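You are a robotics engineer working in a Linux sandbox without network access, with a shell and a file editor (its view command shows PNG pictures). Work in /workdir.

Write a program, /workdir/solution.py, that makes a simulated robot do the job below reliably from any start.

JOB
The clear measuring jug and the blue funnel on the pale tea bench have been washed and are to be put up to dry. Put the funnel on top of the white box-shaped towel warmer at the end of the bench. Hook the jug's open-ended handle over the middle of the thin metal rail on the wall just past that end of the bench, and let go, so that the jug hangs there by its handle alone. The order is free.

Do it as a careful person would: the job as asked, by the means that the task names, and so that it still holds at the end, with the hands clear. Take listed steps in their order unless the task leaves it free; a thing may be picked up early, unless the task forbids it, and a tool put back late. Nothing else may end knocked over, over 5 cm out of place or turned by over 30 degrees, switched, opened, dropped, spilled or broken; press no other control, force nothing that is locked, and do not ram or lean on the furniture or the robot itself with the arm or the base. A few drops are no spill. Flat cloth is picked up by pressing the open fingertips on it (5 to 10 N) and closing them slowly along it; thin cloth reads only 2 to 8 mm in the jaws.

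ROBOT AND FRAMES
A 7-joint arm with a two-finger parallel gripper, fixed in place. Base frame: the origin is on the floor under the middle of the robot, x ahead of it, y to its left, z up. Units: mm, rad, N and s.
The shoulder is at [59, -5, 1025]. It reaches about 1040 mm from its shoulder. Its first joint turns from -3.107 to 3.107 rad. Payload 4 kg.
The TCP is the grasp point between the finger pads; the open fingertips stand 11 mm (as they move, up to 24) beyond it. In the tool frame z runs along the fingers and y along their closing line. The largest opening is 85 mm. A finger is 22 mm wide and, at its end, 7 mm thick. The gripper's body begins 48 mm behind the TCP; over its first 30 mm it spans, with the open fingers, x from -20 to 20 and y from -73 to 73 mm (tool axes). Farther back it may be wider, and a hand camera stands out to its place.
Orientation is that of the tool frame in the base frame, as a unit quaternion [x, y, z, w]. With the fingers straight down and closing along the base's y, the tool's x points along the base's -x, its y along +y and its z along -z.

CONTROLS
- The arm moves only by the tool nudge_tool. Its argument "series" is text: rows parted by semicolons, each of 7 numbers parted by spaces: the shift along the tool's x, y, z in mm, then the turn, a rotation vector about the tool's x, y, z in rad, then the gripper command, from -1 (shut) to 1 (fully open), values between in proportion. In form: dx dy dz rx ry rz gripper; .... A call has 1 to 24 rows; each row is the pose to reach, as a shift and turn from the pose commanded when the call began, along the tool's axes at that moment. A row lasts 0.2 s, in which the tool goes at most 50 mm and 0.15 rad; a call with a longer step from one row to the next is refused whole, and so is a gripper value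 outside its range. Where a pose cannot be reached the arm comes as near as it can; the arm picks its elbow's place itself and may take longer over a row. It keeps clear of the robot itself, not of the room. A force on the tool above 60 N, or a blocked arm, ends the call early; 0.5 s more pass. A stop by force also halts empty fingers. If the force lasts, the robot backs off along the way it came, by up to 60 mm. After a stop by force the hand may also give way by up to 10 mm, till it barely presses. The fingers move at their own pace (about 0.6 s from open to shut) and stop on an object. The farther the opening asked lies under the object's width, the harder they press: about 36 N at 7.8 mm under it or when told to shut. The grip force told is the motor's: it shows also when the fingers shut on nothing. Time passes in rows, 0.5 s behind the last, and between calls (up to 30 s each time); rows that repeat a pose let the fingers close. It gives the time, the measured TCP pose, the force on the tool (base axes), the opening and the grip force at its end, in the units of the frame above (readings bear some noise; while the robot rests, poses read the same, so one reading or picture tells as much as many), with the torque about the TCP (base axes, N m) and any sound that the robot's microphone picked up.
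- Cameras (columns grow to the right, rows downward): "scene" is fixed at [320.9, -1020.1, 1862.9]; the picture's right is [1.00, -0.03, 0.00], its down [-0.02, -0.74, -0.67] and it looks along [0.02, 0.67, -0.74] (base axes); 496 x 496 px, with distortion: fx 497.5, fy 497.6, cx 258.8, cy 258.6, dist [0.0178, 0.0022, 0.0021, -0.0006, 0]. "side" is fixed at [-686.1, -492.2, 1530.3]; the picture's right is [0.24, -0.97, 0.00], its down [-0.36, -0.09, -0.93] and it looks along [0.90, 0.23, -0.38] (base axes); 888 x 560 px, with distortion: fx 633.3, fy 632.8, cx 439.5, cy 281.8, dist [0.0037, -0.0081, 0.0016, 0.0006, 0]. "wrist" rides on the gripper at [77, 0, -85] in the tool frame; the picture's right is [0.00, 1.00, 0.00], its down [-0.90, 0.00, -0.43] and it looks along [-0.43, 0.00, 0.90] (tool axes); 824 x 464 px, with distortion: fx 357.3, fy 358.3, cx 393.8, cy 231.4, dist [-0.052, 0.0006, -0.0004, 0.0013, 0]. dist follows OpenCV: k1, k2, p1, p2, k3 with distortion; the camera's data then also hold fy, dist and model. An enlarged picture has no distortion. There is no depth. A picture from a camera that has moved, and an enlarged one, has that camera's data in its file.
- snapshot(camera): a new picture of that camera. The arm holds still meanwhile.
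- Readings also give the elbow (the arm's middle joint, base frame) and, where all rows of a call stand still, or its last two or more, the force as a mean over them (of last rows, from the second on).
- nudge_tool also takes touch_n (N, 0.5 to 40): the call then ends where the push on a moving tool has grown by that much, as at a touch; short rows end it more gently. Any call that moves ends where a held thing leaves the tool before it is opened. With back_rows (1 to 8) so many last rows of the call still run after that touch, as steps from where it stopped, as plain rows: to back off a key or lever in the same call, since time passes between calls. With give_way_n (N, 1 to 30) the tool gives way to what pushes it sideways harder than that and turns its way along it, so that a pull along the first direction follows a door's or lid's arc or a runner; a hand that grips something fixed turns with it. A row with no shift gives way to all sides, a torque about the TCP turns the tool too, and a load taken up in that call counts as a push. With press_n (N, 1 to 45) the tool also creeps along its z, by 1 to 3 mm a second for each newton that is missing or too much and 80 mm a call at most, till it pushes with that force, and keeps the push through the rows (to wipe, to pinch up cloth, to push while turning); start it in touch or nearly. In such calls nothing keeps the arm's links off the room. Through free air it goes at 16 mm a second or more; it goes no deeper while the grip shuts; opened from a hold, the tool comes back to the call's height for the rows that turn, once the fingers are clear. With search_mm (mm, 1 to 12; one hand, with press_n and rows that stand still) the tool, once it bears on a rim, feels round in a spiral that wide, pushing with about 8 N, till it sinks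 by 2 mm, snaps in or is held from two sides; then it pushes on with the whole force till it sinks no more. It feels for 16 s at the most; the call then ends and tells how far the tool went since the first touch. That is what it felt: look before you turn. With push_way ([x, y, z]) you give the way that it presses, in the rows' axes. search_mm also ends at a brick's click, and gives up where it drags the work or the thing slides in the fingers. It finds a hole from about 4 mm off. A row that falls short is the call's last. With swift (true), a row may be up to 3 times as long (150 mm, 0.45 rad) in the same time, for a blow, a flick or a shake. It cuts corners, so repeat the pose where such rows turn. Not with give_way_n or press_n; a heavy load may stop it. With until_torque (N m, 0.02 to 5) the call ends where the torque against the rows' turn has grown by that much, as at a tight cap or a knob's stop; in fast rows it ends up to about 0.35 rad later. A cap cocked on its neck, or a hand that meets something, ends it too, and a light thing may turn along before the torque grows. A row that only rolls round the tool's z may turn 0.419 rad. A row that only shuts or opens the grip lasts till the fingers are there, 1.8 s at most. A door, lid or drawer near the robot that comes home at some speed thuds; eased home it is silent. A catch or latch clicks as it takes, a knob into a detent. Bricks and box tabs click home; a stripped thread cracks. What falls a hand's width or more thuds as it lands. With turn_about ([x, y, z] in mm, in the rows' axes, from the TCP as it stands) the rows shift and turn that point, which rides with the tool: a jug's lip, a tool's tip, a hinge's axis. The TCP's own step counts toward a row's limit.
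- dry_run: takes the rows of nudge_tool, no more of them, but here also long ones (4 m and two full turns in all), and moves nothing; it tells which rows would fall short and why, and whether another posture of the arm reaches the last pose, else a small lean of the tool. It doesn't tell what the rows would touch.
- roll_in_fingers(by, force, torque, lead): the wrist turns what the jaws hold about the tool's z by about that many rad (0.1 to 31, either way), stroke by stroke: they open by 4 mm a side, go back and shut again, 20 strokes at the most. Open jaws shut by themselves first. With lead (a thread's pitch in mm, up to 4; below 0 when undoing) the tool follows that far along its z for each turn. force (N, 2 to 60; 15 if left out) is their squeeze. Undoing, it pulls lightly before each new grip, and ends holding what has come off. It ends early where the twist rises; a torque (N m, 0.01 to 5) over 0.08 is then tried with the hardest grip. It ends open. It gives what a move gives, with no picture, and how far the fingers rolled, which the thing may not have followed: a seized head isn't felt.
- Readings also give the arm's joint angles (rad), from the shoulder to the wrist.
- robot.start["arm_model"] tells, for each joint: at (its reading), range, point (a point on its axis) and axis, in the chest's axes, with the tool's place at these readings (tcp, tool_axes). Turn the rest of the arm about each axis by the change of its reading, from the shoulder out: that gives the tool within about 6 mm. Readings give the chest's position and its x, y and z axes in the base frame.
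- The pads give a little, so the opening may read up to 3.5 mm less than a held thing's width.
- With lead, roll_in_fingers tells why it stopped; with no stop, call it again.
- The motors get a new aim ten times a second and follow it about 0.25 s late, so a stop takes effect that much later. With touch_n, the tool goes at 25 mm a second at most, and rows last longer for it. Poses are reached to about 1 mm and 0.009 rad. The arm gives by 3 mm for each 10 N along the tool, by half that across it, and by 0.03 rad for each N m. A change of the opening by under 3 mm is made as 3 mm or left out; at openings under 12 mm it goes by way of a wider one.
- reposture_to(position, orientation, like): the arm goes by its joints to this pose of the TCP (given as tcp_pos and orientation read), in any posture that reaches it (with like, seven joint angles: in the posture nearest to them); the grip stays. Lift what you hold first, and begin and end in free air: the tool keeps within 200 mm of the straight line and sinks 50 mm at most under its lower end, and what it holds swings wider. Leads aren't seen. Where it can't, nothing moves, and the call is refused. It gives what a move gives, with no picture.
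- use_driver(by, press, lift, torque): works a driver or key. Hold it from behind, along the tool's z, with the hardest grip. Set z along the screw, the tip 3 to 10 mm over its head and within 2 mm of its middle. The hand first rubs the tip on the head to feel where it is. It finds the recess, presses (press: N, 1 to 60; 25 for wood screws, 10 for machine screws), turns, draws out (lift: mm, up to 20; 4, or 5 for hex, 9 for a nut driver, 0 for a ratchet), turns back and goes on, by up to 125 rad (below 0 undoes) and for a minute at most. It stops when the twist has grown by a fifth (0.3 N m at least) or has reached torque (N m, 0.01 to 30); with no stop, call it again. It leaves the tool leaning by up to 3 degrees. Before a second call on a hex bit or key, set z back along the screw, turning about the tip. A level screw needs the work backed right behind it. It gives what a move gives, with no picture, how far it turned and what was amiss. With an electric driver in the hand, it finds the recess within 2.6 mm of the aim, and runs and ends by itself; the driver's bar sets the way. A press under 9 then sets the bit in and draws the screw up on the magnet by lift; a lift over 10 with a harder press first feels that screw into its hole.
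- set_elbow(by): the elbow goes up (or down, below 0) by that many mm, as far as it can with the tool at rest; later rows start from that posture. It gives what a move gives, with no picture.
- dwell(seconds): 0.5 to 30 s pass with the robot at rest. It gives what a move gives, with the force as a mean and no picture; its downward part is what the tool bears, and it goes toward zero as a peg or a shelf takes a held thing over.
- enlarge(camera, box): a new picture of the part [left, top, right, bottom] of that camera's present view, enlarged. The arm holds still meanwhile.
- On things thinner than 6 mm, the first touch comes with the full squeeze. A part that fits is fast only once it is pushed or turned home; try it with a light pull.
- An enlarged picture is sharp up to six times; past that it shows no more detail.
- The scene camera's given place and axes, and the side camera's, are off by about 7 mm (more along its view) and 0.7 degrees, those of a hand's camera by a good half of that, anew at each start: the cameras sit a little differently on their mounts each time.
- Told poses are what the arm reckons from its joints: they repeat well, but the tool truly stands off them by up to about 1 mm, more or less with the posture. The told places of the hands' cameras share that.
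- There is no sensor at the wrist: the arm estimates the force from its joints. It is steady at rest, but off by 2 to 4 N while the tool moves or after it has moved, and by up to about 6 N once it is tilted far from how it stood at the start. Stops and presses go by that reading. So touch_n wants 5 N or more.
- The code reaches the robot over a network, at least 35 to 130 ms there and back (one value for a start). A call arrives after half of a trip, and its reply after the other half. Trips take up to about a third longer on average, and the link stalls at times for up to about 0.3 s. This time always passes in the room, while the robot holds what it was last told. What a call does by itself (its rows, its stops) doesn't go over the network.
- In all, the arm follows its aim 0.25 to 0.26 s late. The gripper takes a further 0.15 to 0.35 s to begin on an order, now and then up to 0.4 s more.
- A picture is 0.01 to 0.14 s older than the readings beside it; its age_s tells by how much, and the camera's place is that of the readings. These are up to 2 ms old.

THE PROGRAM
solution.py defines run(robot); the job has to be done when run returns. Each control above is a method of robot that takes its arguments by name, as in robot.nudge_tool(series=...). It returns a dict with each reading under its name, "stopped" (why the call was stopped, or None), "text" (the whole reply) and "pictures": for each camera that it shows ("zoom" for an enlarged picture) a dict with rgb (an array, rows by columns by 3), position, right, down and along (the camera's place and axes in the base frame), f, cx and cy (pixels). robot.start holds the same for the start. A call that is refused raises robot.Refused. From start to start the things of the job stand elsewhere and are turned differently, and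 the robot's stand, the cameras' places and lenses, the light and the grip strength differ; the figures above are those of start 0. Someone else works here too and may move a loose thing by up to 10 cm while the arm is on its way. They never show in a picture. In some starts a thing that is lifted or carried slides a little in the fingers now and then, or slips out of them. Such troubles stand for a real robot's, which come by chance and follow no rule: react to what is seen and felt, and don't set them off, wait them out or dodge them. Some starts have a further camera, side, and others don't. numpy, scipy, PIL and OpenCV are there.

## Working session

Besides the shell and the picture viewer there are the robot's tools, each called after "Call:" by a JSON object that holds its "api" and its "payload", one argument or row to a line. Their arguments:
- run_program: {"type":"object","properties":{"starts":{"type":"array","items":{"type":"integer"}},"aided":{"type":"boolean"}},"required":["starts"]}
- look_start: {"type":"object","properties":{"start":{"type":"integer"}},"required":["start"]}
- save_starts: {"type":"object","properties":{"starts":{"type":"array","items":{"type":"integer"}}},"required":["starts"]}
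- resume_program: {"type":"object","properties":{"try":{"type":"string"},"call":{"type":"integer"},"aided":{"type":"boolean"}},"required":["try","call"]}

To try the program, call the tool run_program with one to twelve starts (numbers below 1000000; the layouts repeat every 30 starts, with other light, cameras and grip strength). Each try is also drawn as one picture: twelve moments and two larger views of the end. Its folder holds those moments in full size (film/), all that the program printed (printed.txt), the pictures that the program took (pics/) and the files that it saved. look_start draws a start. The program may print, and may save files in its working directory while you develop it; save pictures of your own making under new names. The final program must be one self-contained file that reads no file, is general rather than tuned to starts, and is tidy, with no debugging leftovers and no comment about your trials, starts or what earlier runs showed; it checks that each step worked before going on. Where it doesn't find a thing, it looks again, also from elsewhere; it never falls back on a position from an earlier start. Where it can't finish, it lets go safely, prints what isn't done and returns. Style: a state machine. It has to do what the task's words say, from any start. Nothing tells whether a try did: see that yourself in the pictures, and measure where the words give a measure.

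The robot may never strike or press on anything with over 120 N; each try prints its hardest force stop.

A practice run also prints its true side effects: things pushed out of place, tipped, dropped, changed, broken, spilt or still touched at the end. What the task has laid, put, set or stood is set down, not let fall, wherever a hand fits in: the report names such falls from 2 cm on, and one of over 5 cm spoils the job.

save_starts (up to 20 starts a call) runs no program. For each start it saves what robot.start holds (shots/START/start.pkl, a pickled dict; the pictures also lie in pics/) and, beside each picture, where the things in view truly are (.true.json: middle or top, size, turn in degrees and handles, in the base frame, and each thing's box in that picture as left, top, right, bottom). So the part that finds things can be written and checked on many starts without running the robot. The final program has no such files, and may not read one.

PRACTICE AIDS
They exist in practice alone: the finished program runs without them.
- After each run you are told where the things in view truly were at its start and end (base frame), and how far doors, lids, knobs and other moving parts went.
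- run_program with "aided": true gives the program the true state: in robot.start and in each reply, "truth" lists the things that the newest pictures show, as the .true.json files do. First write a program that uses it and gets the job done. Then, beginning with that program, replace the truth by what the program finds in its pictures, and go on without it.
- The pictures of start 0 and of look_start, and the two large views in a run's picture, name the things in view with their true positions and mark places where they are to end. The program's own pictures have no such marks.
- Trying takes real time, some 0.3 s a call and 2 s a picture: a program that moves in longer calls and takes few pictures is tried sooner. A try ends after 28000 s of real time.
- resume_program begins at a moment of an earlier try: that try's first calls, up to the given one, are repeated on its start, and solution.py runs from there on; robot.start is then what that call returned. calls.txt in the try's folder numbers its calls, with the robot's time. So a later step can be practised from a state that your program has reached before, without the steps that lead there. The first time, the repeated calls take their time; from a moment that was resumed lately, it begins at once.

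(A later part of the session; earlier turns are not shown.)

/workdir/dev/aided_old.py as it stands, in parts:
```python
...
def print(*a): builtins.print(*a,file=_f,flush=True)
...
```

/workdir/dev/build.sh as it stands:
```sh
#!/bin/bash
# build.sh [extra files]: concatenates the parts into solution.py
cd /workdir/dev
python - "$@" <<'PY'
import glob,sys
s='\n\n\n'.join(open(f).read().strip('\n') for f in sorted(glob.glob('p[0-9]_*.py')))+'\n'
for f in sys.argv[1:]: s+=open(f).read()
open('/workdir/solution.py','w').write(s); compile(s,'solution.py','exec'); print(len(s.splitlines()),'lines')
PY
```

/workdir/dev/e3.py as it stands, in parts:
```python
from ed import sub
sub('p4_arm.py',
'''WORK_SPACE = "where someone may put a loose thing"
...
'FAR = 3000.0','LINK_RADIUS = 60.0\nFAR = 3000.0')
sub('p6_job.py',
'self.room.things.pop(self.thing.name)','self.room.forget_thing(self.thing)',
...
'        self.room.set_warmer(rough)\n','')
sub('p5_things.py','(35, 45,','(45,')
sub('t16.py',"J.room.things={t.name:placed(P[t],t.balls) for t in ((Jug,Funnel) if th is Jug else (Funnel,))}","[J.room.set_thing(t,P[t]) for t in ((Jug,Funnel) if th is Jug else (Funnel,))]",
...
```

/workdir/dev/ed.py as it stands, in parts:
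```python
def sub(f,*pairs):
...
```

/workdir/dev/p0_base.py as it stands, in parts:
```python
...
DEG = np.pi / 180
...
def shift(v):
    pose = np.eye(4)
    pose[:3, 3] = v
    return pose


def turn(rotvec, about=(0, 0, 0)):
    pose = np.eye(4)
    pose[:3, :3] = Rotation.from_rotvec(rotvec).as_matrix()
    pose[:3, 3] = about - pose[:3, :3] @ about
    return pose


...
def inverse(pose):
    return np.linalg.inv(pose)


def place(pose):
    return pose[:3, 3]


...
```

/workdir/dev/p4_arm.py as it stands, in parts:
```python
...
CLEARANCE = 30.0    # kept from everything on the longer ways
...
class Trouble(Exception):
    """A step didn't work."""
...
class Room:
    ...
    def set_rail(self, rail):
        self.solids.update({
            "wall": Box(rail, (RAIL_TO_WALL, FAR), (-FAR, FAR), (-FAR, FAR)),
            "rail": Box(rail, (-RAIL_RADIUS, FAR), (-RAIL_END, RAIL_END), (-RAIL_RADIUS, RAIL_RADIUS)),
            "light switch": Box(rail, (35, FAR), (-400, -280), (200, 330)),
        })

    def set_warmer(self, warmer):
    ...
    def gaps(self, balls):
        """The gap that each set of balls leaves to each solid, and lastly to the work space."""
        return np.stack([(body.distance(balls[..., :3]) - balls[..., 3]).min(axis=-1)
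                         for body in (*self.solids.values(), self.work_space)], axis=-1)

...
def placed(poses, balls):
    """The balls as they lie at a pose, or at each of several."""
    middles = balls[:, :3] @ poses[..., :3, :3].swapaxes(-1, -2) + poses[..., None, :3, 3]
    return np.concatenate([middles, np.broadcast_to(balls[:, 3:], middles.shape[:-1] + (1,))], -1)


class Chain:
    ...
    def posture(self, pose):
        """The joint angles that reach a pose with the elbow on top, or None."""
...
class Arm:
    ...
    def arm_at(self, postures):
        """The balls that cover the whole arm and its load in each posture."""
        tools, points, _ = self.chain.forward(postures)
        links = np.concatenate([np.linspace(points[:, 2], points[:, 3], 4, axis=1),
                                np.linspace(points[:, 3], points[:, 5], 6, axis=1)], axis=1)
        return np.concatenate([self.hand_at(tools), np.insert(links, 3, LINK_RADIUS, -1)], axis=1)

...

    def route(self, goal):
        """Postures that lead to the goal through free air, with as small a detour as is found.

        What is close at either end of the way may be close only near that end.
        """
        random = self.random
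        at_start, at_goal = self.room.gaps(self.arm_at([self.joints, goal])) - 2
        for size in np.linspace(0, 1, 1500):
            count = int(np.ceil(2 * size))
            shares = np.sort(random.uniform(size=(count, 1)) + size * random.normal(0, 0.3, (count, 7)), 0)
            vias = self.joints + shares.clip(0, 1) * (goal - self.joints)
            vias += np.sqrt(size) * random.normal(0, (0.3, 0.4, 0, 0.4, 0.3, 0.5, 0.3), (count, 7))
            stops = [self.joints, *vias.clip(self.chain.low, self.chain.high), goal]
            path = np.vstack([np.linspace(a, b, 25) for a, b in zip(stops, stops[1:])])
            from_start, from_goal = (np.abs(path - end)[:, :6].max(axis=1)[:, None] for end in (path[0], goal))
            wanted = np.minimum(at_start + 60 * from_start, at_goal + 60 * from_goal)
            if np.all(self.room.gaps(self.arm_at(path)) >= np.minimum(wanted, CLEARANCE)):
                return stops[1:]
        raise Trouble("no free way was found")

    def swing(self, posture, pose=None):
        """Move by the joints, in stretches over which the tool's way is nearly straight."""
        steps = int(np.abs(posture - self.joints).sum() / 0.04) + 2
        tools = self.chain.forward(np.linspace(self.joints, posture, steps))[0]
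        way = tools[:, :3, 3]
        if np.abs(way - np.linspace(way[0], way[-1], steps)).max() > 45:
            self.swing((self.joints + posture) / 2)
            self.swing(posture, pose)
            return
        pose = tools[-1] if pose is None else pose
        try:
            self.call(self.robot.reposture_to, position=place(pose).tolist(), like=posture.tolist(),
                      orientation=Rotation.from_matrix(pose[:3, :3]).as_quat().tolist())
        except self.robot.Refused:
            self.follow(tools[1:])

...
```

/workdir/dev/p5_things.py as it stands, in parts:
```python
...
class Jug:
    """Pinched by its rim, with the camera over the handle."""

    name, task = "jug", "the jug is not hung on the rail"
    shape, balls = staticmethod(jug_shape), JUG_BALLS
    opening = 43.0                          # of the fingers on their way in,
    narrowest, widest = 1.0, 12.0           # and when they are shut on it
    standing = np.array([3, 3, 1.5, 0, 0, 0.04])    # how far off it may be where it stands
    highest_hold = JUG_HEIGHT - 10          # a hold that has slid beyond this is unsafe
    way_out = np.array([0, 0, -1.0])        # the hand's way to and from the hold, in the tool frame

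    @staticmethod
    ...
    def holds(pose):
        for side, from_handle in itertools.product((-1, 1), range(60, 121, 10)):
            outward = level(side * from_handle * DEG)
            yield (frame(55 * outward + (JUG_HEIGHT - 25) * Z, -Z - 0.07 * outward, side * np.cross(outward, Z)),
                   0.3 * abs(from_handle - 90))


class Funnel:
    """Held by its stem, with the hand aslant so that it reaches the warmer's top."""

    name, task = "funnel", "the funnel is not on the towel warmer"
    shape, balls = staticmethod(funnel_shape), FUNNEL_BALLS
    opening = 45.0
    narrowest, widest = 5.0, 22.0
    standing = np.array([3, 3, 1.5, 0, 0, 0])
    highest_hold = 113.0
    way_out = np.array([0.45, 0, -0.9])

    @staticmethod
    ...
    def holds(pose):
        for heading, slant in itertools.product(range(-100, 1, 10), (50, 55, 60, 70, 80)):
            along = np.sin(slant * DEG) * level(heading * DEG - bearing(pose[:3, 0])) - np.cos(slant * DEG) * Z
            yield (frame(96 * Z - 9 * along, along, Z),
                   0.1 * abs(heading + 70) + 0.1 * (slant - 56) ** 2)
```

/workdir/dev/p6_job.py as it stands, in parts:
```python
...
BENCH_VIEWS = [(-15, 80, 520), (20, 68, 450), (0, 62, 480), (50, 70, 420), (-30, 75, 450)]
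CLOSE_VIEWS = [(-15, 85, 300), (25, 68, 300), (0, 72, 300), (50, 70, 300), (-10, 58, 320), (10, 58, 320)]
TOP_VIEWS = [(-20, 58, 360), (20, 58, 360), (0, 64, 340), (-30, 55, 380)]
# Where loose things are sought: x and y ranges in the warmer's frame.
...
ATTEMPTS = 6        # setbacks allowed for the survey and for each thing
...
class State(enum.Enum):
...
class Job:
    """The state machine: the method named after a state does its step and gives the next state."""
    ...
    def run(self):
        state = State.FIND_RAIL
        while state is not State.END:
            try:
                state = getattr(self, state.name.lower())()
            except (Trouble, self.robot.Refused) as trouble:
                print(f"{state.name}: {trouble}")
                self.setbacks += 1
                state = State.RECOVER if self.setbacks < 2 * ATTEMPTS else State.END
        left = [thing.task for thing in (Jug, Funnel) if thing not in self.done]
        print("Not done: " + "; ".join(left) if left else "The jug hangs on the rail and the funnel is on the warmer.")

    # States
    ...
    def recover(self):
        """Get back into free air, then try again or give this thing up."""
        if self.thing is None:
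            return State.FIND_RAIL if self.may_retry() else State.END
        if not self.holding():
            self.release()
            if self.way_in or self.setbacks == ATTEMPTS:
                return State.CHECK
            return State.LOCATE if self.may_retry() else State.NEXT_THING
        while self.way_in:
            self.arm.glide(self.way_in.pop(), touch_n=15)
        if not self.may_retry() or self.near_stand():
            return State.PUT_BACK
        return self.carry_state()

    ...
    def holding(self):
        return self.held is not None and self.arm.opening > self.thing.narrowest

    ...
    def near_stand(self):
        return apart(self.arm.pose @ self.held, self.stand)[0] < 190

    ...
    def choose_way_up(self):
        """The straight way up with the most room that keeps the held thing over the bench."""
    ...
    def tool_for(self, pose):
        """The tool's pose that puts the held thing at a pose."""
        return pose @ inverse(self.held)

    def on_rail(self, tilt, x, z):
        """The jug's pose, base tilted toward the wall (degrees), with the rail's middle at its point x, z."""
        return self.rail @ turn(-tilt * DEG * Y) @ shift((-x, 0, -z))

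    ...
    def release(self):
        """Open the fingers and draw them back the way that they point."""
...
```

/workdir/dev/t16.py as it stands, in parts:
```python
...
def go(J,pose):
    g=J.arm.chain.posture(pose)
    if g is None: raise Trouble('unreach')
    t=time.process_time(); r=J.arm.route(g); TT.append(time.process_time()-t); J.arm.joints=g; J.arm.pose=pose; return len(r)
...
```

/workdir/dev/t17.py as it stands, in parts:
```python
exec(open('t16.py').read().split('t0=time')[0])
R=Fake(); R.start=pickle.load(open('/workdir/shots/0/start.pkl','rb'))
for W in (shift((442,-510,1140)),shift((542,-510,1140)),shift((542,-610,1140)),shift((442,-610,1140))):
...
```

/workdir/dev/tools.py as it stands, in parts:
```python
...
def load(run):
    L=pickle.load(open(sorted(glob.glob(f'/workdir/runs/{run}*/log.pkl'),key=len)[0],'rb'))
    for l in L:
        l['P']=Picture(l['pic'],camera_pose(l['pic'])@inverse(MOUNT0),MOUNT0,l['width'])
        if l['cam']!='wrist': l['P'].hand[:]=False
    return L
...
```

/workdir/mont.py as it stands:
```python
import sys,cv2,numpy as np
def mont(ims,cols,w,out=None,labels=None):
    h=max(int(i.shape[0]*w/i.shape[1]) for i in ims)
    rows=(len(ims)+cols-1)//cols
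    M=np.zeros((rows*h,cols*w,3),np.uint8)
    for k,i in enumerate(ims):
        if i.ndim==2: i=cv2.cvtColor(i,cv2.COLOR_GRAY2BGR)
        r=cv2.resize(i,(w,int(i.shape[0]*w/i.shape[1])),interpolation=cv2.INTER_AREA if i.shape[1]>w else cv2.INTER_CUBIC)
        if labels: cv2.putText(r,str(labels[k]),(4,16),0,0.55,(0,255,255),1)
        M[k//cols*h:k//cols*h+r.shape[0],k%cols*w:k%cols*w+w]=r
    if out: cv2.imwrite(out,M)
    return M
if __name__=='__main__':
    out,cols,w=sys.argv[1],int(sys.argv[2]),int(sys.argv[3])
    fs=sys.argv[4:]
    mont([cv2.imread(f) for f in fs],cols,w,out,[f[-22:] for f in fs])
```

```bash
cd /workdir/dev && cat t16.py && cat debug.py && cat brief.sh && cat ed.py
```

```text
from tools import *
import json
class Fake:
    class Refused(Exception): pass
rng=np.random.default_rng(int(sys.argv[1])); N=0; TT=[]; bad=0
def go(J,pose):
    g=J.arm.chain.posture(pose)
    if g is None: raise Trouble('unreach')
    t=time.process_time(); r=J.arm.route(g); TT.append(time.process_time()-t); J.arm.joints=g; J.arm.pose=pose; return len(r)
def put(J,pose): J.arm.joints=J.arm.chain.posture(pose); J.arm.pose=pose
t0=time.time()
while time.time()-t0<240:
    s=rng.integers(30); R=Fake(); R.start=pickle.load(open('/workdir/shots/%d/start.pkl'%s,'rb'))
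    T={}
    for f in glob.glob('/workdir/shots/%d/pics/*.true.json'%s): T.update({t['name']:t for t in json.load(open(f))['things']})
    l=dict(truth=T); W=twarm(l); P={Jug:tjug(l),Funnel:tfun(l)}
    th=(Jug,Funnel)[rng.integers(2)]; P[th]=shift(rng.uniform(60,100)*level(rng.uniform(0,7)))@P[th]
    rel=place(P[th])-place(W); b=placed(P[th],th.balls)
    if rel[0]<-340 or rel[1]>190 or rel[1]<-290 or (b[:,0]+b[:,3]).max()-place(W)[0]>(-160 if th is Jug else -146): continue
    if th is Jug:
        f=placed(P[Funnel],Funnel.balls)
        if (np.linalg.norm(b[:,None,:3]-f[:,:3],axis=2)-b[:,3:]-f[:,3]).min()<-3: continue
    J=Job(R); J.rail=shift(place(W)+(132,710,-66)); J.warmer=W; J.bench=W@shift(-340*Z); J.room.set_rail(J.rail); J.room.set_warmer(W)
    [J.room.set_thing(t,P[t]) for t in ((Jug,Funnel) if th is Jug else (Funnel,))]
    J.thing=th; J.stand=P[th]; N+=1; st='views'
    try:
        V=list(filter(J.arm.reaches,views(apply(J.stand,60*Z),CLOSE_VIEWS)))
        if len(V)<2: raise Trouble('%d views'%len(V))
        put(J,V[0]); go(J,V[1]); J.arm.opening=th.opening; st='hold'
        hold=J.choose_hold(); go(J,J.stand@hold@shift(130*th.way_out)); put(J,J.stand@hold)
        J.room.forget_thing(th); J.arm.hand_clearance=lambda p:J.room.clearance(J.arm.hand_at(p)); J.held=inverse(hold); J.arm.opening=5 if th is Jug else 17; J.arm.load=placed(J.held,th.balls); st='lift'
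        c0=J.arm.hand_clearance(J.arm.pose); way=J.choose_way_up(); c=J.arm.hand_clearance(way)
        if c.min()<min(c0,0)-1: print('tight',s,th.name,rel,c0.round(),c.round())
        put(J,way[-1]); st='carry'; J.arm.travel=lambda p:go(J,p)
        getattr(J,J.carry_state().name.lower())()
    except Trouble as t: bad+=1; print(s,th.name,place(W),rel,'yaw %.0f'%(bearing(J.stand[:3,0])/DEG),st,t,flush=True)
print(N,bad,np.percentile(TT,[50,90,99,100]))


# ---- development wrapper
import pickle as _pk, time as _tm, traceback as _tb, builtins as _bi
_run = run
def run(robot):
    np.set_printoptions(suppress=True, precision=1, linewidth=200)
    F = open('dbg.txt', 'w'); LOG = []; S = dict(state='start', clock=0, job=None, depth=0)
    def out(*a): print(*a, file=F, flush=True)
    class R:
        start = robot.start; Refused = robot.Refused
        def __getattr__(s, n):
            def f(**k):
                try: r = getattr(robot, n)(**k)
                except robot.Refused as e: out('   REFUSED', n, e, k); raise
                if 'tcp_pos' in r:
                    S['clock'] = r['clock']; S['last'] = r
                    out('   ', n[:5], '%.1f' % r['clock'], r['tcp_pos'], np.round(r['joint angles'], 2).tolist(), 'w', r['grip_width'], 'F', r['contact_force'], (r['stopped'] or '')[:70],
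                        'dq %.2f' % np.abs(np.array(k['like']) - r['joint angles']).max() if 'like' in k else '')
                if n == 'enlarge':
                    S['truth'] = T = {t['name']: t for t in r.get('truth', [])}
                    LOG.append(dict(tag=S['state'], cam='wrist', pic=r['pictures']['zoom'], width=S['job'].arm.opening, truth=T, fits=[]))
                    out('    PIC', len(LOG) - 1, *[(k_[-3:], T[k_]['centre'], T[k_]['yaw'], T[k_]['tilt']) for k_ in ('measuring jug', 'funnel') if k_ in T])
                return r
            return f
    G = globals()
    def wrapfit(n):
        g = G[n]
        def f(shape, pictures, *a, **k):
            t = _tm.process_time(); S['depth'] += 1
            try: pose, sc = g(shape, pictures, *a, **k)
            finally: S['depth'] -= 1
            if S['depth'] == 0:
                T = S.get('truth', {}); e = ''
                if shape is jug_shape and 'measuring jug' in T: e = 'handle err %s' % (apply(inverse(pose), T['measuring jug']['handles'][0]) - (94, 0, 80))
                if shape is funnel_shape and 'funnel' in T:
                    c = apply(inverse(pose), T['funnel']['centre']); e = 'centre err %s' % (c - inverse(pose)[:3, :3] @ (10 * level(T['funnel']['yaw'] * DEG)) - 62.5 * Z)
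                if shape is rail_shape and 'cloth rail bar' in T: e = 'err %s' % (place(pose) + 9 * Z - T['cloth rail bar']['top'])
                if shape is warmer_shape and 'towel warmer top' in T: e = 'err %s' % (place(pose) - T['towel warmer top']['top'])
                out('  FIT', S['state'], shape.__name__, n, '/'.join('%.2f' % match(shape, [p], pose, 1)[0] for p in pictures), place(pose), 'yaw %.1f lean %.1f' % (bearing(pose[:3, 0]) / DEG, lean(pose) / DEG), 'in tool', place(inverse(pictures[-1].tool) @ pose), e, '%.1fs' % (_tm.process_time() - t))
                LOG[-1]['fits'].append((shape.__name__, pose, sc))
            return pose, sc
        G[n] = f
    wrapfit('search'); wrapfit('search_near')
    job = S['job'] = Job(R())
    def wrapstate(n):
        g = getattr(job, n)
        def f():
            S['state'] = n; out('STATE', n, S['clock'])
            try: return g()
            except (Trouble, robot.Refused) as t: out('TROUBLE', n, t); raise
        setattr(job, n, f)
    for st in State:
        if st is not State.END: wrapstate(st.name.lower())
    _lih = job.look_in_hand
    def lih():
        if job.thing is Funnel and 'truth' in robot.start:
            p = job.arm.picture(); T = S['truth']['funnel']
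            out('  FUNNEL in tool', apply(inverse(p.tool), T['centre']), 'tilt', T['tilt'], 'w', job.arm.opening, T['foot_top_z'])
        _lih()
    job.look_in_hand = lih
    if '_tweak' in G: G['_tweak'](job, robot, S, out)
    try: job.run()
    except Exception: out(_tb.format_exc()); raise
    finally:
        for l in LOG: l['mount'] = job.arm.mount
        _pk.dump(LOG, open('log.pkl', 'wb'))
#!/bin/bash
# brief.sh RUN pattern
for d in $(ls -dv /workdir/runs/$1_*); do echo "== $(basename $d)"; grep -E "${2:-TROUBLE|REFUSED|Error}" $d/dbg.txt | sed 's/_shape search\(_near\)\?//; s/  */ /g' | cut -c1-${3:-170}; done
def sub(f,*pairs):
    p='/workdir/dev/'+f; s=open(p).read()
    for a,b in zip(pairs[::2],pairs[1::2]):
        if isinstance(a,tuple):
            i=s.index(a[0]); j=s.index(a[1],i) if a[1] else len(s); s=s[:i]+b+s[j:]
        else:
            assert s.count(a)==1,(s.count(a),a); s=s.replace(a,b)
    open(p,'w').write(s)
```

```bash
cd /workdir/dev && ./build.sh && cat > t19.py <<'EOF'
from tools import *
import json, collections
class Fake:
    class Refused(Exception): pass
def put(J,pose): J.arm.joints=J.arm.chain.posture(pose); J.arm.pose=pose
for Wp,rel,yaw in [((442,-510),(-295,9),-125),((442,-510),(-237,125),-79),((442,-560),(-296,15),-54)]:
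    R=Fake(); R.start=pickle.load(open('/workdir/shots/0/start.pkl','rb'))
    W=shift((*Wp,1140)); J=Job(R); J.rail=shift(place(W)+(132,710,-66)); J.warmer=W; J.bench=W@shift(-340*Z); J.room.set_rail(J.rail); J.room.set_warmer(W)
    th=Jug; J.thing=th; J.stand=shift(place(W)+(*rel,-340))@turn(yaw*DEG*Z); J.arm.opening=43
    for hold,cost in th.holds(J.stand):
        if J.arm.chain.posture(J.stand@hold) is None: continue
        put(J,J.stand@hold); J.held=inverse(hold); J.arm.opening=5; J.arm.load=placed(J.held,th.balls)
        try: way=J.choose_way_up()
        except Trouble as t: print(t); continue
        put(J,way[-1])
        goal=J.arm.chain.posture(J.tool_for(J.on_rail(15,170,-20)))
        t=time.process_time()
        try: r=len(J.arm.route(goal))
        except Trouble as e: r=None
        print(Wp,rel,yaw,cost,J.arm.joints.round(2),goal.round(2),r,'%.1f'%(time.process_time()-t), J.room.gaps(J.arm.arm_at([J.arm.joints])).round()[0])
EOF
python t19.py
```

```text
1164 lines
(442, -510) (-295, 9) -125 9.0 [-1.55  0.45  0.    1.29 -0.07  1.39 -0.09] [ 0.45 -0.03  0.    1.51  0.04  1.43  0.08] 3 3.8 [359.  68. 208. 429. 111. 471. 490.  66. 121. 315. -34.]
(442, -510) (-295, 9) -125 6.0 [-1.55  0.42  0.    1.34 -0.07  1.36 -0.27] [ 0.45 -0.06  0.    1.55  0.04  1.41 -0.1 ] 3 5.0 [359.  69. 202. 429. 111. 472. 488.  66. 121. 320. -34.]
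(442, -510) (-295, 9) -125 3.0 [-1.54  0.39  0.    1.38 -0.06  1.33 -0.46] [ 0.46 -0.09  0.    1.59  0.05  1.39 -0.28] 2 2.0 [359.  71. 197. 429. 111. 472. 486.  66. 121. 320. -34.]
(442, -510) (-295, 9) -125 0.0 [-1.52  0.37  0.    1.42 -0.06  1.31 -0.65] [ 0.48 -0.12  0.    1.62  0.06  1.37 -0.48] 3 3.8 [359.  72. 192. 429. 111. 471. 483.  66. 121. 320. -34.]
(442, -510) (-295, 9) -125 3.0 [-1.5   0.34  0.    1.46 -0.05  1.29 -0.84] [ 0.51 -0.14  0.    1.66  0.07  1.36 -0.68] 3 6.2 [359.  73. 189. 429. 111. 470. 477.  66. 121. 320. -34.]
(442, -510) (-295, 9) -125 6.0 [-1.48  0.33  0.    1.48 -0.04  1.27 -1.04] [ 0.55 -0.17  0.    1.68  0.09  1.35 -0.89] 3 6.0 [359.  74. 186. 429. 111. 469. 470.  66. 121. 320. -34.]
(442, -510) (-295, 9) -125 9.0 [-1.45  0.31  0.    1.5  -0.02  1.26 -1.25] [ 0.59 -0.18  0.    1.71  0.12  1.34 -1.12] None 6.9 [359.  75. 184. 429. 111. 468. 463.  66. 121. 320. -34.]
(442, -510) (-295, 9) -125 9.0 [-1.37  0.69  0.    0.88  0.02  1.64 -1.34] [ 0.77  0.16  0.    1.31  0.2   1.55 -1.3 ] 3 5.2 [359.  62. 254. 400. 111. 441. 442.  44.  62. 280. -34.]
(442, -510) (-295, 9) -125 6.0 [-1.39  0.66  0.    0.93  0.03  1.61 -1.14] [ 0.81  0.15  0.    1.33  0.22  1.55 -1.16] 2 2.7 [359.  62. 249. 413. 111. 445. 448.  63.  73. 279. -34.]
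(442, -510) (-295, 9) -125 3.0 [-1.37  0.65  0.    0.96  0.04  1.59 -0.99] [ 0.84  0.13  0.    1.36  0.23  1.53 -1.02] 3 4.6 [359.  62. 247. 403. 111. 443. 441.  58.  78. 281. -34.]
(442, -510) (-295, 9) -125 0.0 [-1.35  0.62  0.    1.01  0.05  1.56 -0.83] [ 0.87  0.11  0.    1.39  0.24  1.52 -0.87] 3 5.1 [359.  63. 243. 395. 111. 442. 435.  46.  90. 287. -34.]
(442, -510) (-295, 9) -125 3.0 [-1.33  0.6   0.    1.05  0.05  1.54 -0.68] [ 0.89  0.09  0.    1.43  0.26  1.5  -0.73] 3 5.0 [359.  63. 239. 388. 111. 442. 430.  36. 105. 290. -34.]
(442, -510) (-295, 9) -125 6.0 [-1.32  0.57  0.    1.11  0.06  1.51 -0.52] [ 0.91  0.07  0.    1.47  0.27  1.49 -0.58] 3 4.4 [359.  64. 234. 383. 111. 443. 425.  29.  98. 296. -34.]
(442, -510) (-295, 9) -125 9.0 [-1.31  0.53  0.    1.16  0.07  1.47 -0.36] [ 0.93  0.04  0.    1.5   0.28  1.47 -0.43] 3 5.0 [359.  65. 228. 381. 111. 444. 421.  26.  95. 304. -34.]
(442, -510) (-237, 125) -79 9.0 [-1.55  0.31  0.    1.5  -0.05  1.37  0.7 ] [ 0.45 -0.03  0.    1.51  0.04  1.43  0.08] 2 2.5 [261.  75. 182. 446. 111. 457. 488.  83. 192. 399. -34.]
(442, -510) (-237, 125) -79 6.0 [-1.56  0.29  0.    1.54 -0.06  1.35  0.55] [ 0.45 -0.06  0.    1.55  0.04  1.41 -0.1 ] 2 3.1 [261.  76. 176. 446. 111. 457. 492.  83. 192. 405. -34.]
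(442, -510) (-237, 125) -79 3.0 [-1.58  0.26  0.    1.57 -0.07  1.33  0.39] [ 0.46 -0.09  0.    1.59  0.05  1.39 -0.28] 3 4.7 [261.  78. 171. 446. 111. 457. 494.  83. 192. 408. -34.]
(442, -510) (-237, 125) -79 0.0 [-1.59  0.23  0.    1.61 -0.07  1.31  0.23] [ 0.48 -0.12  0.    1.62  0.06  1.37 -0.48] 2 2.7 [261.  80. 165. 446. 111. 457. 496.  83. 192. 415. -34.]
(442, -510) (-237, 125) -79 3.0 [-1.59  0.2   0.    1.65 -0.07  1.29  0.06] [ 0.51 -0.14  0.    1.66  0.07  1.36 -0.68] 2 3.3 [261.  81. 158. 446. 111. 457. 496.  83. 192. 421. -34.]
(442, -510) (-237, 125) -79 6.0 [-1.59  0.17  0.    1.69 -0.07  1.27 -0.12] [ 0.55 -0.17  0.    1.68  0.09  1.35 -0.89] 3 6.0 [261.  82. 152. 446. 111. 457. 495.  83. 192. 421. -34.]
(442, -510) (-237, 125) -79 9.0 [-1.58  0.14  0.    1.73 -0.07  1.25 -0.3 ] [ 0.59 -0.18  0.    1.71  0.12  1.34 -1.12] None 7.8 [261.  83. 147. 446. 111. 457. 494.  83. 192. 421. -34.]
(442, -510) (-237, 125) -79 9.0 [-1.35  0.28  0.    1.55  0.06  1.35 -0.56] [ 0.77  0.16  0.    1.31  0.2   1.55 -1.3 ] 2 2.4 [261.  77. 179. 427. 111. 464. 434.  74. 208. 409. -34.]
(442, -510) (-237, 125) -79 6.0 [-1.34  0.25  0.    1.59  0.07  1.33 -0.41] [ 0.81  0.15  0.    1.33  0.22  1.55 -1.16] 3 2.9 [261.  79. 173. 424. 111. 462. 429.  69. 206. 416. -34.]
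(442, -510) (-237, 125) -79 3.0 [-1.33  0.22  0.    1.63  0.07  1.31 -0.24] [ 0.84  0.13  0.    1.36  0.23  1.53 -1.02] 3 2.8 [261.  80. 167. 423. 111. 449. 425.  67. 208. 421. -34.]
(442, -510) (-237, 125) -79 0.0 [-1.32  0.19  0.    1.66  0.07  1.29 -0.08] [ 0.87  0.11  0.    1.39  0.24  1.52 -0.87] 3 3.7 [261.  81. 161. 424. 111. 440. 423.  70. 214. 421. -34.]
(442, -510) (-237, 125) -79 3.0 [-1.32  0.16  0.    1.7   0.07  1.27  0.1 ] [ 0.89  0.09  0.    1.43  0.26  1.5  -0.73] 2 2.4 [261.  82. 155. 428. 111. 434. 424.  75. 216. 421. -34.]
(442, -510) (-237, 125) -79 6.0 [-1.33  0.13  0.    1.74  0.07  1.25  0.28] [ 0.91  0.07  0.    1.47  0.27  1.49 -0.58] 3 7.5 [261.  83. 149. 429. 111. 432. 426.  79. 216. 421. -34.]
(442, -510) (-237, 125) -79 9.0 [-1.35  0.1   0.    1.77  0.07  1.23  0.47] [ 0.93  0.04  0.    1.5   0.28  1.47 -0.43] 2 2.6 [261.  84. 143. 430. 111. 435. 430.  77. 216. 421. -34.]
(442, -560) (-296, 15) -54 9.0 [-1.48  0.81  0.    0.65 -0.03  1.74  1.06] [ 0.29 -0.07  0.    1.55  0.01  1.43  0.24] 3 4.3 [350.  62. 270. 425. 111. 451. 471.  62.  86. 285. -34.]
(442, -560) (-296, 15) -54 6.0 [-1.5   0.78  0.    0.71 -0.04  1.71  0.9 ] [ 0.29 -0.1   0.    1.59  0.    1.41  0.07] 3 6.7 [354.  62. 265. 426. 111. 455. 476.  63.  86. 285. -34.]
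(442, -560) (-296, 15) -54 3.0 [-1.52  0.75  0.    0.77 -0.05  1.67  0.75] [ 0.29 -0.13  0.    1.62  0.    1.39 -0.1 ] 3 4.3 [359.  62. 260. 426. 111. 458. 481.  63.  86. 287. -34.]
(442, -560) (-296, 15) -54 0.0 [-1.53  0.72  0.    0.83 -0.06  1.63  0.59] [ 0.3  -0.16  0.    1.66  0.01  1.37 -0.29] 2 2.8 [364.  62. 254. 426. 111. 461. 484.  63.  86. 292. -34.]
(442, -560) (-296, 15) -54 3.0 [-1.54  0.68  0.    0.9  -0.06  1.59  0.43] [ 0.32 -0.19  0.    1.69  0.02  1.36 -0.49] 2 3.0 [368.  62. 248. 426. 111. 464. 487.  63.  86. 296. -34.]
(442, -560) (-296, 15) -54 6.0 [-1.55  0.64  0.    0.97 -0.07  1.55  0.26] [ 0.35 -0.22  0.    1.72  0.04  1.35 -0.7 ] 2 2.9 [373.  63. 241. 426. 111. 466. 489.  63.  86. 301. -34.]
(442, -560) (-296, 15) -54 9.0 [-1.56  0.61  0.    1.04 -0.07  1.51  0.09] [ 0.4  -0.24  0.    1.75  0.06  1.34 -0.92] 3 6.0 [378.  63. 235. 426. 111. 468. 491.  63.  86. 309. -34.]
(442, -560) (-296, 15) -54 9.0 [-1.32  0.61  0.    1.03  0.07  1.51 -0.15] [ 0.67  0.08  0.    1.4   0.19  1.52 -1.2 ] 3 3.3 [377.  63. 241. 382. 111. 440. 414.  27.  95. 322. -34.]
(442, -560) (-296, 15) -54 6.0 [-1.32  0.57  0.    1.09  0.07  1.47  0.02] [ 0.7   0.07  0.    1.42  0.2   1.51 -1.06] 3 3.6 [382.  64. 235. 385. 111. 442. 413.  31.  95. 327. -34.]
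(442, -560) (-296, 15) -54 3.0 [-1.32  0.54  0.    1.15  0.07  1.44  0.2 ] [ 0.74  0.05  0.    1.45  0.22  1.5  -0.92] 2 3.6 [385.  65. 229. 388. 111. 445. 414.  38.  95. 327. -34.]
(442, -560) (-296, 15) -54 0.0 [-1.33  0.5   0.    1.21  0.07  1.4   0.38] [ 0.77  0.03  0.    1.49  0.23  1.49 -0.78] 3 5.4 [389.  66. 222. 388. 111. 448. 416.  39.  95. 327. -34.]
(442, -560) (-296, 15) -54 3.0 [-1.34  0.48  0.    1.26  0.06  1.37  0.57] [ 0.79  0.    0.    1.52  0.24  1.47 -0.63] 2 1.8 [392.  67. 217. 391. 111. 451. 420.  35.  95. 327. -34.]
(442, -560) (-296, 15) -54 6.0 [-1.36  0.45  0.    1.3   0.05  1.35  0.76] [ 0.81 -0.02  0.    1.56  0.25  1.46 -0.48] 3 4.6 [394.  68. 212. 397. 111. 454. 426.  34.  95. 327. -34.]
(442, -560) (-296, 15) -54 9.0 [-1.38  0.43  0.    1.33  0.04  1.33  0.95] [ 0.83 -0.05  0.    1.6   0.26  1.44 -0.33] 3 5.2 [396.  69. 207. 400. 111. 458. 434.  37.  95. 327. -34.]
```

```bash
cd /workdir/dev && cp p4_arm.py bak/p4_arm_before_climb.py && python - <<'EOF'
from ed import sub
sub('p4_arm.py', ('    def route(self, goal):','    def swing('), '''    def route(self, goal):
        """Postures that lead to the goal through free air, with as small a detour as is found.

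        Ever wider detours are tried in turn with small changes to the best one so far.
        What is close at either end of the way may be close only near that end.
        """
        random, start = self.random, self.joints
        at_start, at_goal = self.room.gaps(self.arm_at([start, goal])) - 2
        best, least = [], np.inf
        for number, size in enumerate(np.linspace(0, 1, 2000)):
            if number % 2 and len(best):
                vias, scatter = best, 0.15
            else:
                count = int(np.ceil(2 * size))
                shares = random.uniform(size=(count, 1)) + size * random.normal(0, 0.3, (count, 7))
                vias, scatter = start + np.sort(shares, 0).clip(0, 1) * (goal - start), np.sqrt(size)
            vias = vias + scatter * random.normal(0, (0.3, 0.4, 0, 0.4, 0.3, 0.5, 0.3), vias.shape)
            stops = [start, *vias.clip(self.chain.low, self.chain.high), goal]
            path = np.vstack([np.linspace(a, b, 25) for a, b in zip(stops, stops[1:])])
            from_start, from_goal = (np.abs(path - end)[:, :6].max(axis=1)[:, None] for end in (start, goal))
            wanted = np.minimum(at_start + 60 * from_start, at_goal + 60 * from_goal).clip(None, CLEARANCE)
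            lacking = (wanted - self.room.gaps(self.arm_at(path))).max()
            if lacking <= 0:
                return stops[1:]
            if lacking < least or not len(best):
                best, least = vias, lacking
        raise Trouble("no free way was found")

''')
EOF
./build.sh && python t19.py | awk '{print}' | sed 's/\[[^]]*\]//g' | awk '{printf "%s/%s ", $(NF-1), $NF} END {print ""}'
```

```text
1172 lines
2/0.4 2/0.2 2/0.2 2/0.4 2/0.5 2/0.3 2/0.3 2/0.5 2/0.4 2/0.1 2/0.3 2/2.1 2/0.4 2/1.4 2/0.1 2/0.2 2/0.3 2/0.1 2/0.9 2/0.2 2/0.5 2/1.3 2/0.2 2/0.7 2/0.7 2/0.2 2/1.0 2/0.7 2/0.3 2/0.5 2/0.4 2/0.4 2/0.4 2/0.3 2/0.2 2/0.3 2/0.3 2/0.6 2/3.1 2/2.9 2/0.4 2/1.6 
```

```bash
cd /workdir/dev && python - <<'EOF'
from ed import sub
sub('p6_job.py',
'CLOSE_VIEWS = [(-15, 85, 300), (25, 68, 300), (0, 72, 300), (50, 70, 300), (-10, 58, 320), (10, 58, 320)]',
'''CLOSE_VIEWS = [(-15, 85, 300), (25, 68, 300), (0, 72, 300), (50, 70, 300),
               (-10, 58, 320), (10, 58, 320), (40, 60, 380), (0, 65, 420), (20, 60, 450)]''',
'''        if not self.holding():
            self.release()
            if self.way_in or self.setbacks == ATTEMPTS:
                return State.CHECK
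''',
'''        if not self.holding():
            may_be_in_place = self.way_in or (self.held is not None and not self.near_stand())
            self.release()
            if may_be_in_place or self.setbacks == ATTEMPTS:
                return State.CHECK
''',
'''        left = [thing.task for thing in (Jug, Funnel) if thing not in self.done]
        print("Not done: " + "; ".join(left) if left else "The jug hangs on the rail and the funnel is on the warmer.")
''',
'''        self.report()

    def report(self):
        for thing in (Jug, Funnel):
            print(f"{'Done' if thing in self.done else 'Not done'}: {thing.task}.")
        if self.holding():
            print(f"The {self.thing.name} is still in the hand, for want of a safe place to let it go.")
''')
sub('p5_things.py',
'"the jug is not hung on the rail"','"hang the jug on the rail"',
'"the funnel is not on the towel warmer"','"put the funnel on the towel warmer"')
EOF
./build.sh && (timeout 400 python t16.py 11 > /tmp/mc1.txt 2>&1 & timeout 400 python t16.py 12 > /tmp/mc2.txt 2>&1; wait; cat /tmp/mc1.txt /tmp/mc2.txt)
```

```text
1179 lines
198 0 [0.02 0.28 1.02 1.99]
211 0 [0.02 0.25 0.83 1.99]
```

```bash
cd /workdir/dev && ./build.sh debug.py && df -h /workdir | tail -1 && du -sh /workdir/runs
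```

```text
1246 lines
/dev/vda        252G  5.2G   76G   7% /
3.6G	/workdir/runs
```

Call:
{"api": "run_program", "payload": {
  "starts": [33,34,35,36,37,38,39],
  "aided": true
}}

```text
start 33: the program ran to its end; ended at 330 s after 139 calls; force stops 0; side effects: none; picture: runs/021_start33/film.png
truly, at the start (base frame, mm): funnel middle [260.0, -676.0, 862.0], turned 20.0 degrees; towel warmer top top [492.0, -560.0, 1140.0], turned -90.0 degrees; measuring jug middle [203.0, -426.0, 872.0], turned 51.0 degrees; cloth rail bar top [624.0, 150.0, 1083.0], turned -90.0 degrees; light switch rocker middle [676.0, -190.0, 1343.0], turned to 7.0 degrees (shut -7.0, open 7.0)
truly, at the end (base frame, mm): funnel middle [503.0, -555.0, 1202.0], turned 27.0 degrees; towel warmer top top [492.0, -560.0, 1140.0], turned -90.0 degrees; measuring jug middle [600.0, 152.0, 997.0], turned -1.0 degrees; cloth rail bar top [624.0, 150.0, 1083.0], turned -90.0 degrees; towel warmer door middle [337.0, -561.0, 999.0], turned to 0.0 degrees (shut 0.0, open 110.0); light switch rocker middle [676.0, -190.0, 1343.0], turned to 7.0 degrees (shut -7.0, open 7.0)
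truly, parts that move: light switch rocker turns from -7 (shut) to 7 (open) degrees: 7 at the start, 7 to 7 on the way, 7 at the end; towel warmer door turns from 0 (shut) to 110 (open) degrees: 0 at the start, 0 to 0 on the way, 0 at the end; towel warmer switch turns from -7 (shut) to 7 (open) degrees: -7 at the start, -7 to -7 on the way, -7 at the end; towel chest top drawer slides from 0 (shut) to 370 (open) mm: 0 at the start, 0 to 0 on the way, 0 at the end
LOCATE: the jug was not seen
Done: hang the jug on the rail.
Done: put the funnel on the towel warmer.

start 34: the program ran to its end; ended at 245 s after 109 calls; force stops 0; side effects: none; picture: runs/021_start34/film.png
truly, at the start (base frame, mm): funnel middle [186.0, -672.0, 862.0], turned -17.0 degrees; towel warmer top top [442.0, -560.0, 1140.0], turned -90.0 degrees; measuring jug middle [182.0, -424.0, 872.0], turned 75.0 degrees; cloth rail bar top [574.0, 150.0, 1083.0], turned -90.0 degrees; light switch rocker middle [626.0, -190.0, 1343.0], turned to 7.0 degrees (shut -7.0, open 7.0)
truly, at the end (base frame, mm): funnel middle [451.0, -561.0, 1202.0], turned -13.0 degrees; towel warmer top top [442.0, -560.0, 1140.0], turned -90.0 degrees; measuring jug middle [550.0, 150.0, 997.0], turned 1.0 degrees; cloth rail bar top [574.0, 150.0, 1083.0], turned -90.0 degrees; towel warmer door middle [287.0, -561.0, 999.0], turned to 0.0 degrees (shut 0.0, open 110.0); light switch rocker middle [626.0, -190.0, 1343.0], turned to 7.0 degrees (shut -7.0, open 7.0)
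truly, parts that move: light switch rocker turns from -7 (shut) to 7 (open) degrees: 7 at the start, 7 to 7 on the way, 7 at the end; towel warmer door turns from 0 (shut) to 110 (open) degrees: 0 at the start, 0 to 0 on the way, 0 at the end; towel warmer switch turns from -7 (shut) to 7 (open) degrees: -7 at the start, -7 to -7 on the way, -7 at the end; towel chest top drawer slides from 0 (shut) to 370 (open) mm: 0 at the start, 0 to 0 on the way, 0 at the end
Done: hang the jug on the rail.
Done: put the funnel on the towel warmer.

start 35: the program ran to its end; ended at 242 s after 113 calls; force stops 0; side effects: none; picture: runs/021_start35/film.png
truly, at the start (base frame, mm): funnel middle [214.0, -770.0, 862.0], turned 84.0 degrees; towel warmer top top [492.0, -610.0, 1140.0], turned -90.0 degrees; measuring jug middle [239.0, -499.0, 872.0], turned 23.0 degrees; cloth rail bar top [624.0, 100.0, 1083.0], turned -90.0 degrees; light switch rocker middle [676.0, -240.0, 1343.0], turned to 7.0 degrees (shut -7.0, open 7.0)
truly, at the end (base frame, mm): funnel middle [488.0, -593.0, 1202.0], turned 81.0 degrees; towel warmer top top [492.0, -610.0, 1140.0], turned -90.0 degrees; measuring jug middle [600.0, 97.0, 997.0], turned 2.0 degrees; cloth rail bar top [624.0, 100.0, 1083.0], turned -90.0 degrees; towel warmer door middle [337.0, -611.0, 999.0], turned to -0.0 degrees (shut 0.0, open 110.0); light switch rocker middle [676.0, -240.0, 1343.0], turned to 7.0 degrees (shut -7.0, open 7.0)
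truly, parts that move: light switch rocker turns from -7 (shut) to 7 (open) degrees: 7 at the start, 7 to 7 on the way, 7 at the end; towel warmer door turns from 0 (shut) to 110 (open) degrees: -0 at the start, -0 to -0 on the way, -0 at the end; towel warmer switch turns from -7 (shut) to 7 (open) degrees: -7 at the start, -7 to -7 on the way, -7 at the end; towel chest top drawer slides from 0 (shut) to 370 (open) mm: 0 at the start, 0 to 0 on the way, 0 at the end
Done: hang the jug on the rail.
Done: put the funnel on the towel warmer.

start 36: the program ran to its end; ended at 206 s after 100 calls; force stops 0; side effects: none; picture: runs/021_start36/film.png
truly, at the start (base frame, mm): funnel middle [277.0, -772.0, 862.0], turned 65.0 degrees; towel warmer top top [542.0, -610.0, 1140.0], turned -90.0 degrees; measuring jug middle [270.0, -514.0, 872.0], turned -54.0 degrees; cloth rail bar top [674.0, 100.0, 1083.0], turned -90.0 degrees
truly, at the end (base frame, mm): funnel middle [546.0, -600.0, 1202.0], turned 63.0 degrees; towel warmer top top [542.0, -610.0, 1140.0], turned -90.0 degrees; measuring jug middle [650.0, 99.0, 997.0], turned 3.0 degrees; cloth rail bar top [674.0, 100.0, 1083.0], turned -90.0 degrees; towel warmer door middle [387.0, -611.0, 999.0], turned to 0.0 degrees (shut 0.0, open 110.0); light switch rocker middle [726.0, -240.0, 1343.0], turned to 7.0 degrees (shut -7.0, open 7.0)
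truly, parts that move: light switch rocker turns from -7 (shut) to 7 (open) degrees: 7 at the start, 7 to 7 on the way, 7 at the end; towel warmer door turns from 0 (shut) to 110 (open) degrees: 0 at the start, 0 to 0 on the way, 0 at the end; towel warmer switch turns from -7 (shut) to 7 (open) degrees: -7 at the start, -7 to -7 on the way, -7 at the end; towel chest top drawer slides from 0 (shut) to 370 (open) mm: 0 at the start, 0 to 0 on the way, 0 at the end
Done: hang the jug on the rail.
Done: put the funnel on the towel warmer.

start 37: the program ran to its end; ended at 258 s after 115 calls; force stops 0; side effects: none; picture: runs/021_start37/film.png
truly, at the start (base frame, mm): funnel middle [203.0, -675.0, 862.0], turned -156.0 degrees; towel warmer top top [492.0, -560.0, 1140.0], turned -90.0 degrees; measuring jug middle [207.0, -390.0, 872.0], turned 24.0 degrees; cloth rail bar top [624.0, 150.0, 1083.0], turned -90.0 degrees; light switch rocker middle [676.0, -190.0, 1343.0], turned to 7.0 degrees (shut -7.0, open 7.0)
truly, at the end (base frame, mm): funnel middle [484.0, -565.0, 1202.0], turned -149.0 degrees; towel warmer top top [492.0, -560.0, 1140.0], turned -90.0 degrees; measuring jug middle [600.0, 149.0, 997.0], turned -1.0 degrees; cloth rail bar top [624.0, 150.0, 1083.0], turned -90.0 degrees; towel warmer door middle [337.0, -561.0, 999.0], turned to 0.0 degrees (shut 0.0, open 110.0); light switch rocker middle [676.0, -190.0, 1343.0], turned to 7.0 degrees (shut -7.0, open 7.0)
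truly, parts that move: light switch rocker turns from -7 (shut) to 7 (open) degrees: 7 at the start, 7 to 7 on the way, 7 at the end; towel warmer door turns from 0 (shut) to 110 (open) degrees: 0 at the start, 0 to 0 on the way, 0 at the end; towel warmer switch turns from -7 (shut) to 7 (open) degrees: -7 at the start, -7 to -7 on the way, -7 at the end; towel chest top drawer slides from 0 (shut) to 370 (open) mm: 0 at the start, 0 to 0 on the way, 0 at the end
Done: hang the jug on the rail.
Done: put the funnel on the towel warmer.

start 38: the program ran to its end; ended at 204 s after 105 calls; force stops 0; side effects: none; picture: runs/021_start38/film.png
truly, at the start (base frame, mm): funnel middle [174.0, -602.0, 862.0], turned 167.0 degrees; towel warmer top top [442.0, -510.0, 1140.0], turned -90.0 degrees; measuring jug middle [215.0, -368.0, 872.0], turned -78.0 degrees; cloth rail bar top [574.0, 200.0, 1083.0], turned -90.0 degrees; light switch rocker middle [626.0, -140.0, 1343.0], turned to 7.0 degrees (shut -7.0, open 7.0)
truly, at the end (base frame, mm): funnel middle [428.0, -505.0, 1202.0], turned 172.0 degrees; towel warmer top top [442.0, -510.0, 1140.0], turned -90.0 degrees; measuring jug middle [550.0, 199.0, 997.0], turned 0.0 degrees; cloth rail bar top [574.0, 200.0, 1083.0], turned -90.0 degrees; towel warmer door middle [287.0, -511.0, 999.0], turned to 0.0 degrees (shut 0.0, open 110.0); light switch rocker middle [626.0, -140.0, 1343.0], turned to 7.0 degrees (shut -7.0, open 7.0)
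truly, parts that move: light switch rocker turns from -7 (shut) to 7 (open) degrees: 7 at the start, 7 to 7 on the way, 7 at the end; towel warmer door turns from 0 (shut) to 110 (open) degrees: 0 at the start, 0 to 0 on the way, 0 at the end; towel warmer switch turns from -7 (shut) to 7 (open) degrees: -7 at the start, -7 to -7 on the way, -7 at the end
Done: hang the jug on the rail.
Done: put the funnel on the towel warmer.

start 39: the program ran to its end; ended at 210 s after 102 calls; force stops 0; side effects: none; picture: runs/021_start39/film.png
truly, at the start (base frame, mm): funnel middle [216.0, -723.0, 862.0], turned 46.0 degrees; towel warmer top top [492.0, -560.0, 1140.0], turned -90.0 degrees; measuring jug middle [209.0, -445.0, 872.0], turned -170.0 degrees; cloth rail bar top [624.0, 150.0, 1083.0], turned -90.0 degrees; light switch rocker middle [676.0, -190.0, 1343.0], turned to 7.0 degrees (shut -7.0, open 7.0)
truly, at the end (base frame, mm): funnel middle [495.0, -549.0, 1202.0], turned 59.0 degrees; towel warmer top top [492.0, -560.0, 1140.0], turned -90.0 degrees; measuring jug middle [600.0, 152.0, 997.0], turned 0.0 degrees; cloth rail bar top [624.0, 150.0, 1083.0], turned -90.0 degrees; towel warmer door middle [337.0, -561.0, 999.0], turned to 0.0 degrees (shut 0.0, open 110.0); light switch rocker middle [676.0, -190.0, 1343.0], turned to 7.0 degrees (shut -7.0, open 7.0)
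truly, parts that move: light switch rocker turns from -7 (shut) to 7 (open) degrees: 7 at the start, 7 to 7 on the way, 7 at the end; towel warmer door turns from 0 (shut) to 110 (open) degrees: 0 at the start, 0 to 0 on the way, 0 at the end; towel warmer switch turns from -7 (shut) to 7 (open) degrees: -7 at the start, -7 to -7 on the way, -7 at the end; towel chest top drawer slides from 0 (shut) to 370 (open) mm: 0 at the start, 0 to 0 on the way, 0 at the end
Done: hang the jug on the rail.
Done: put the funnel on the towel warmer.
```

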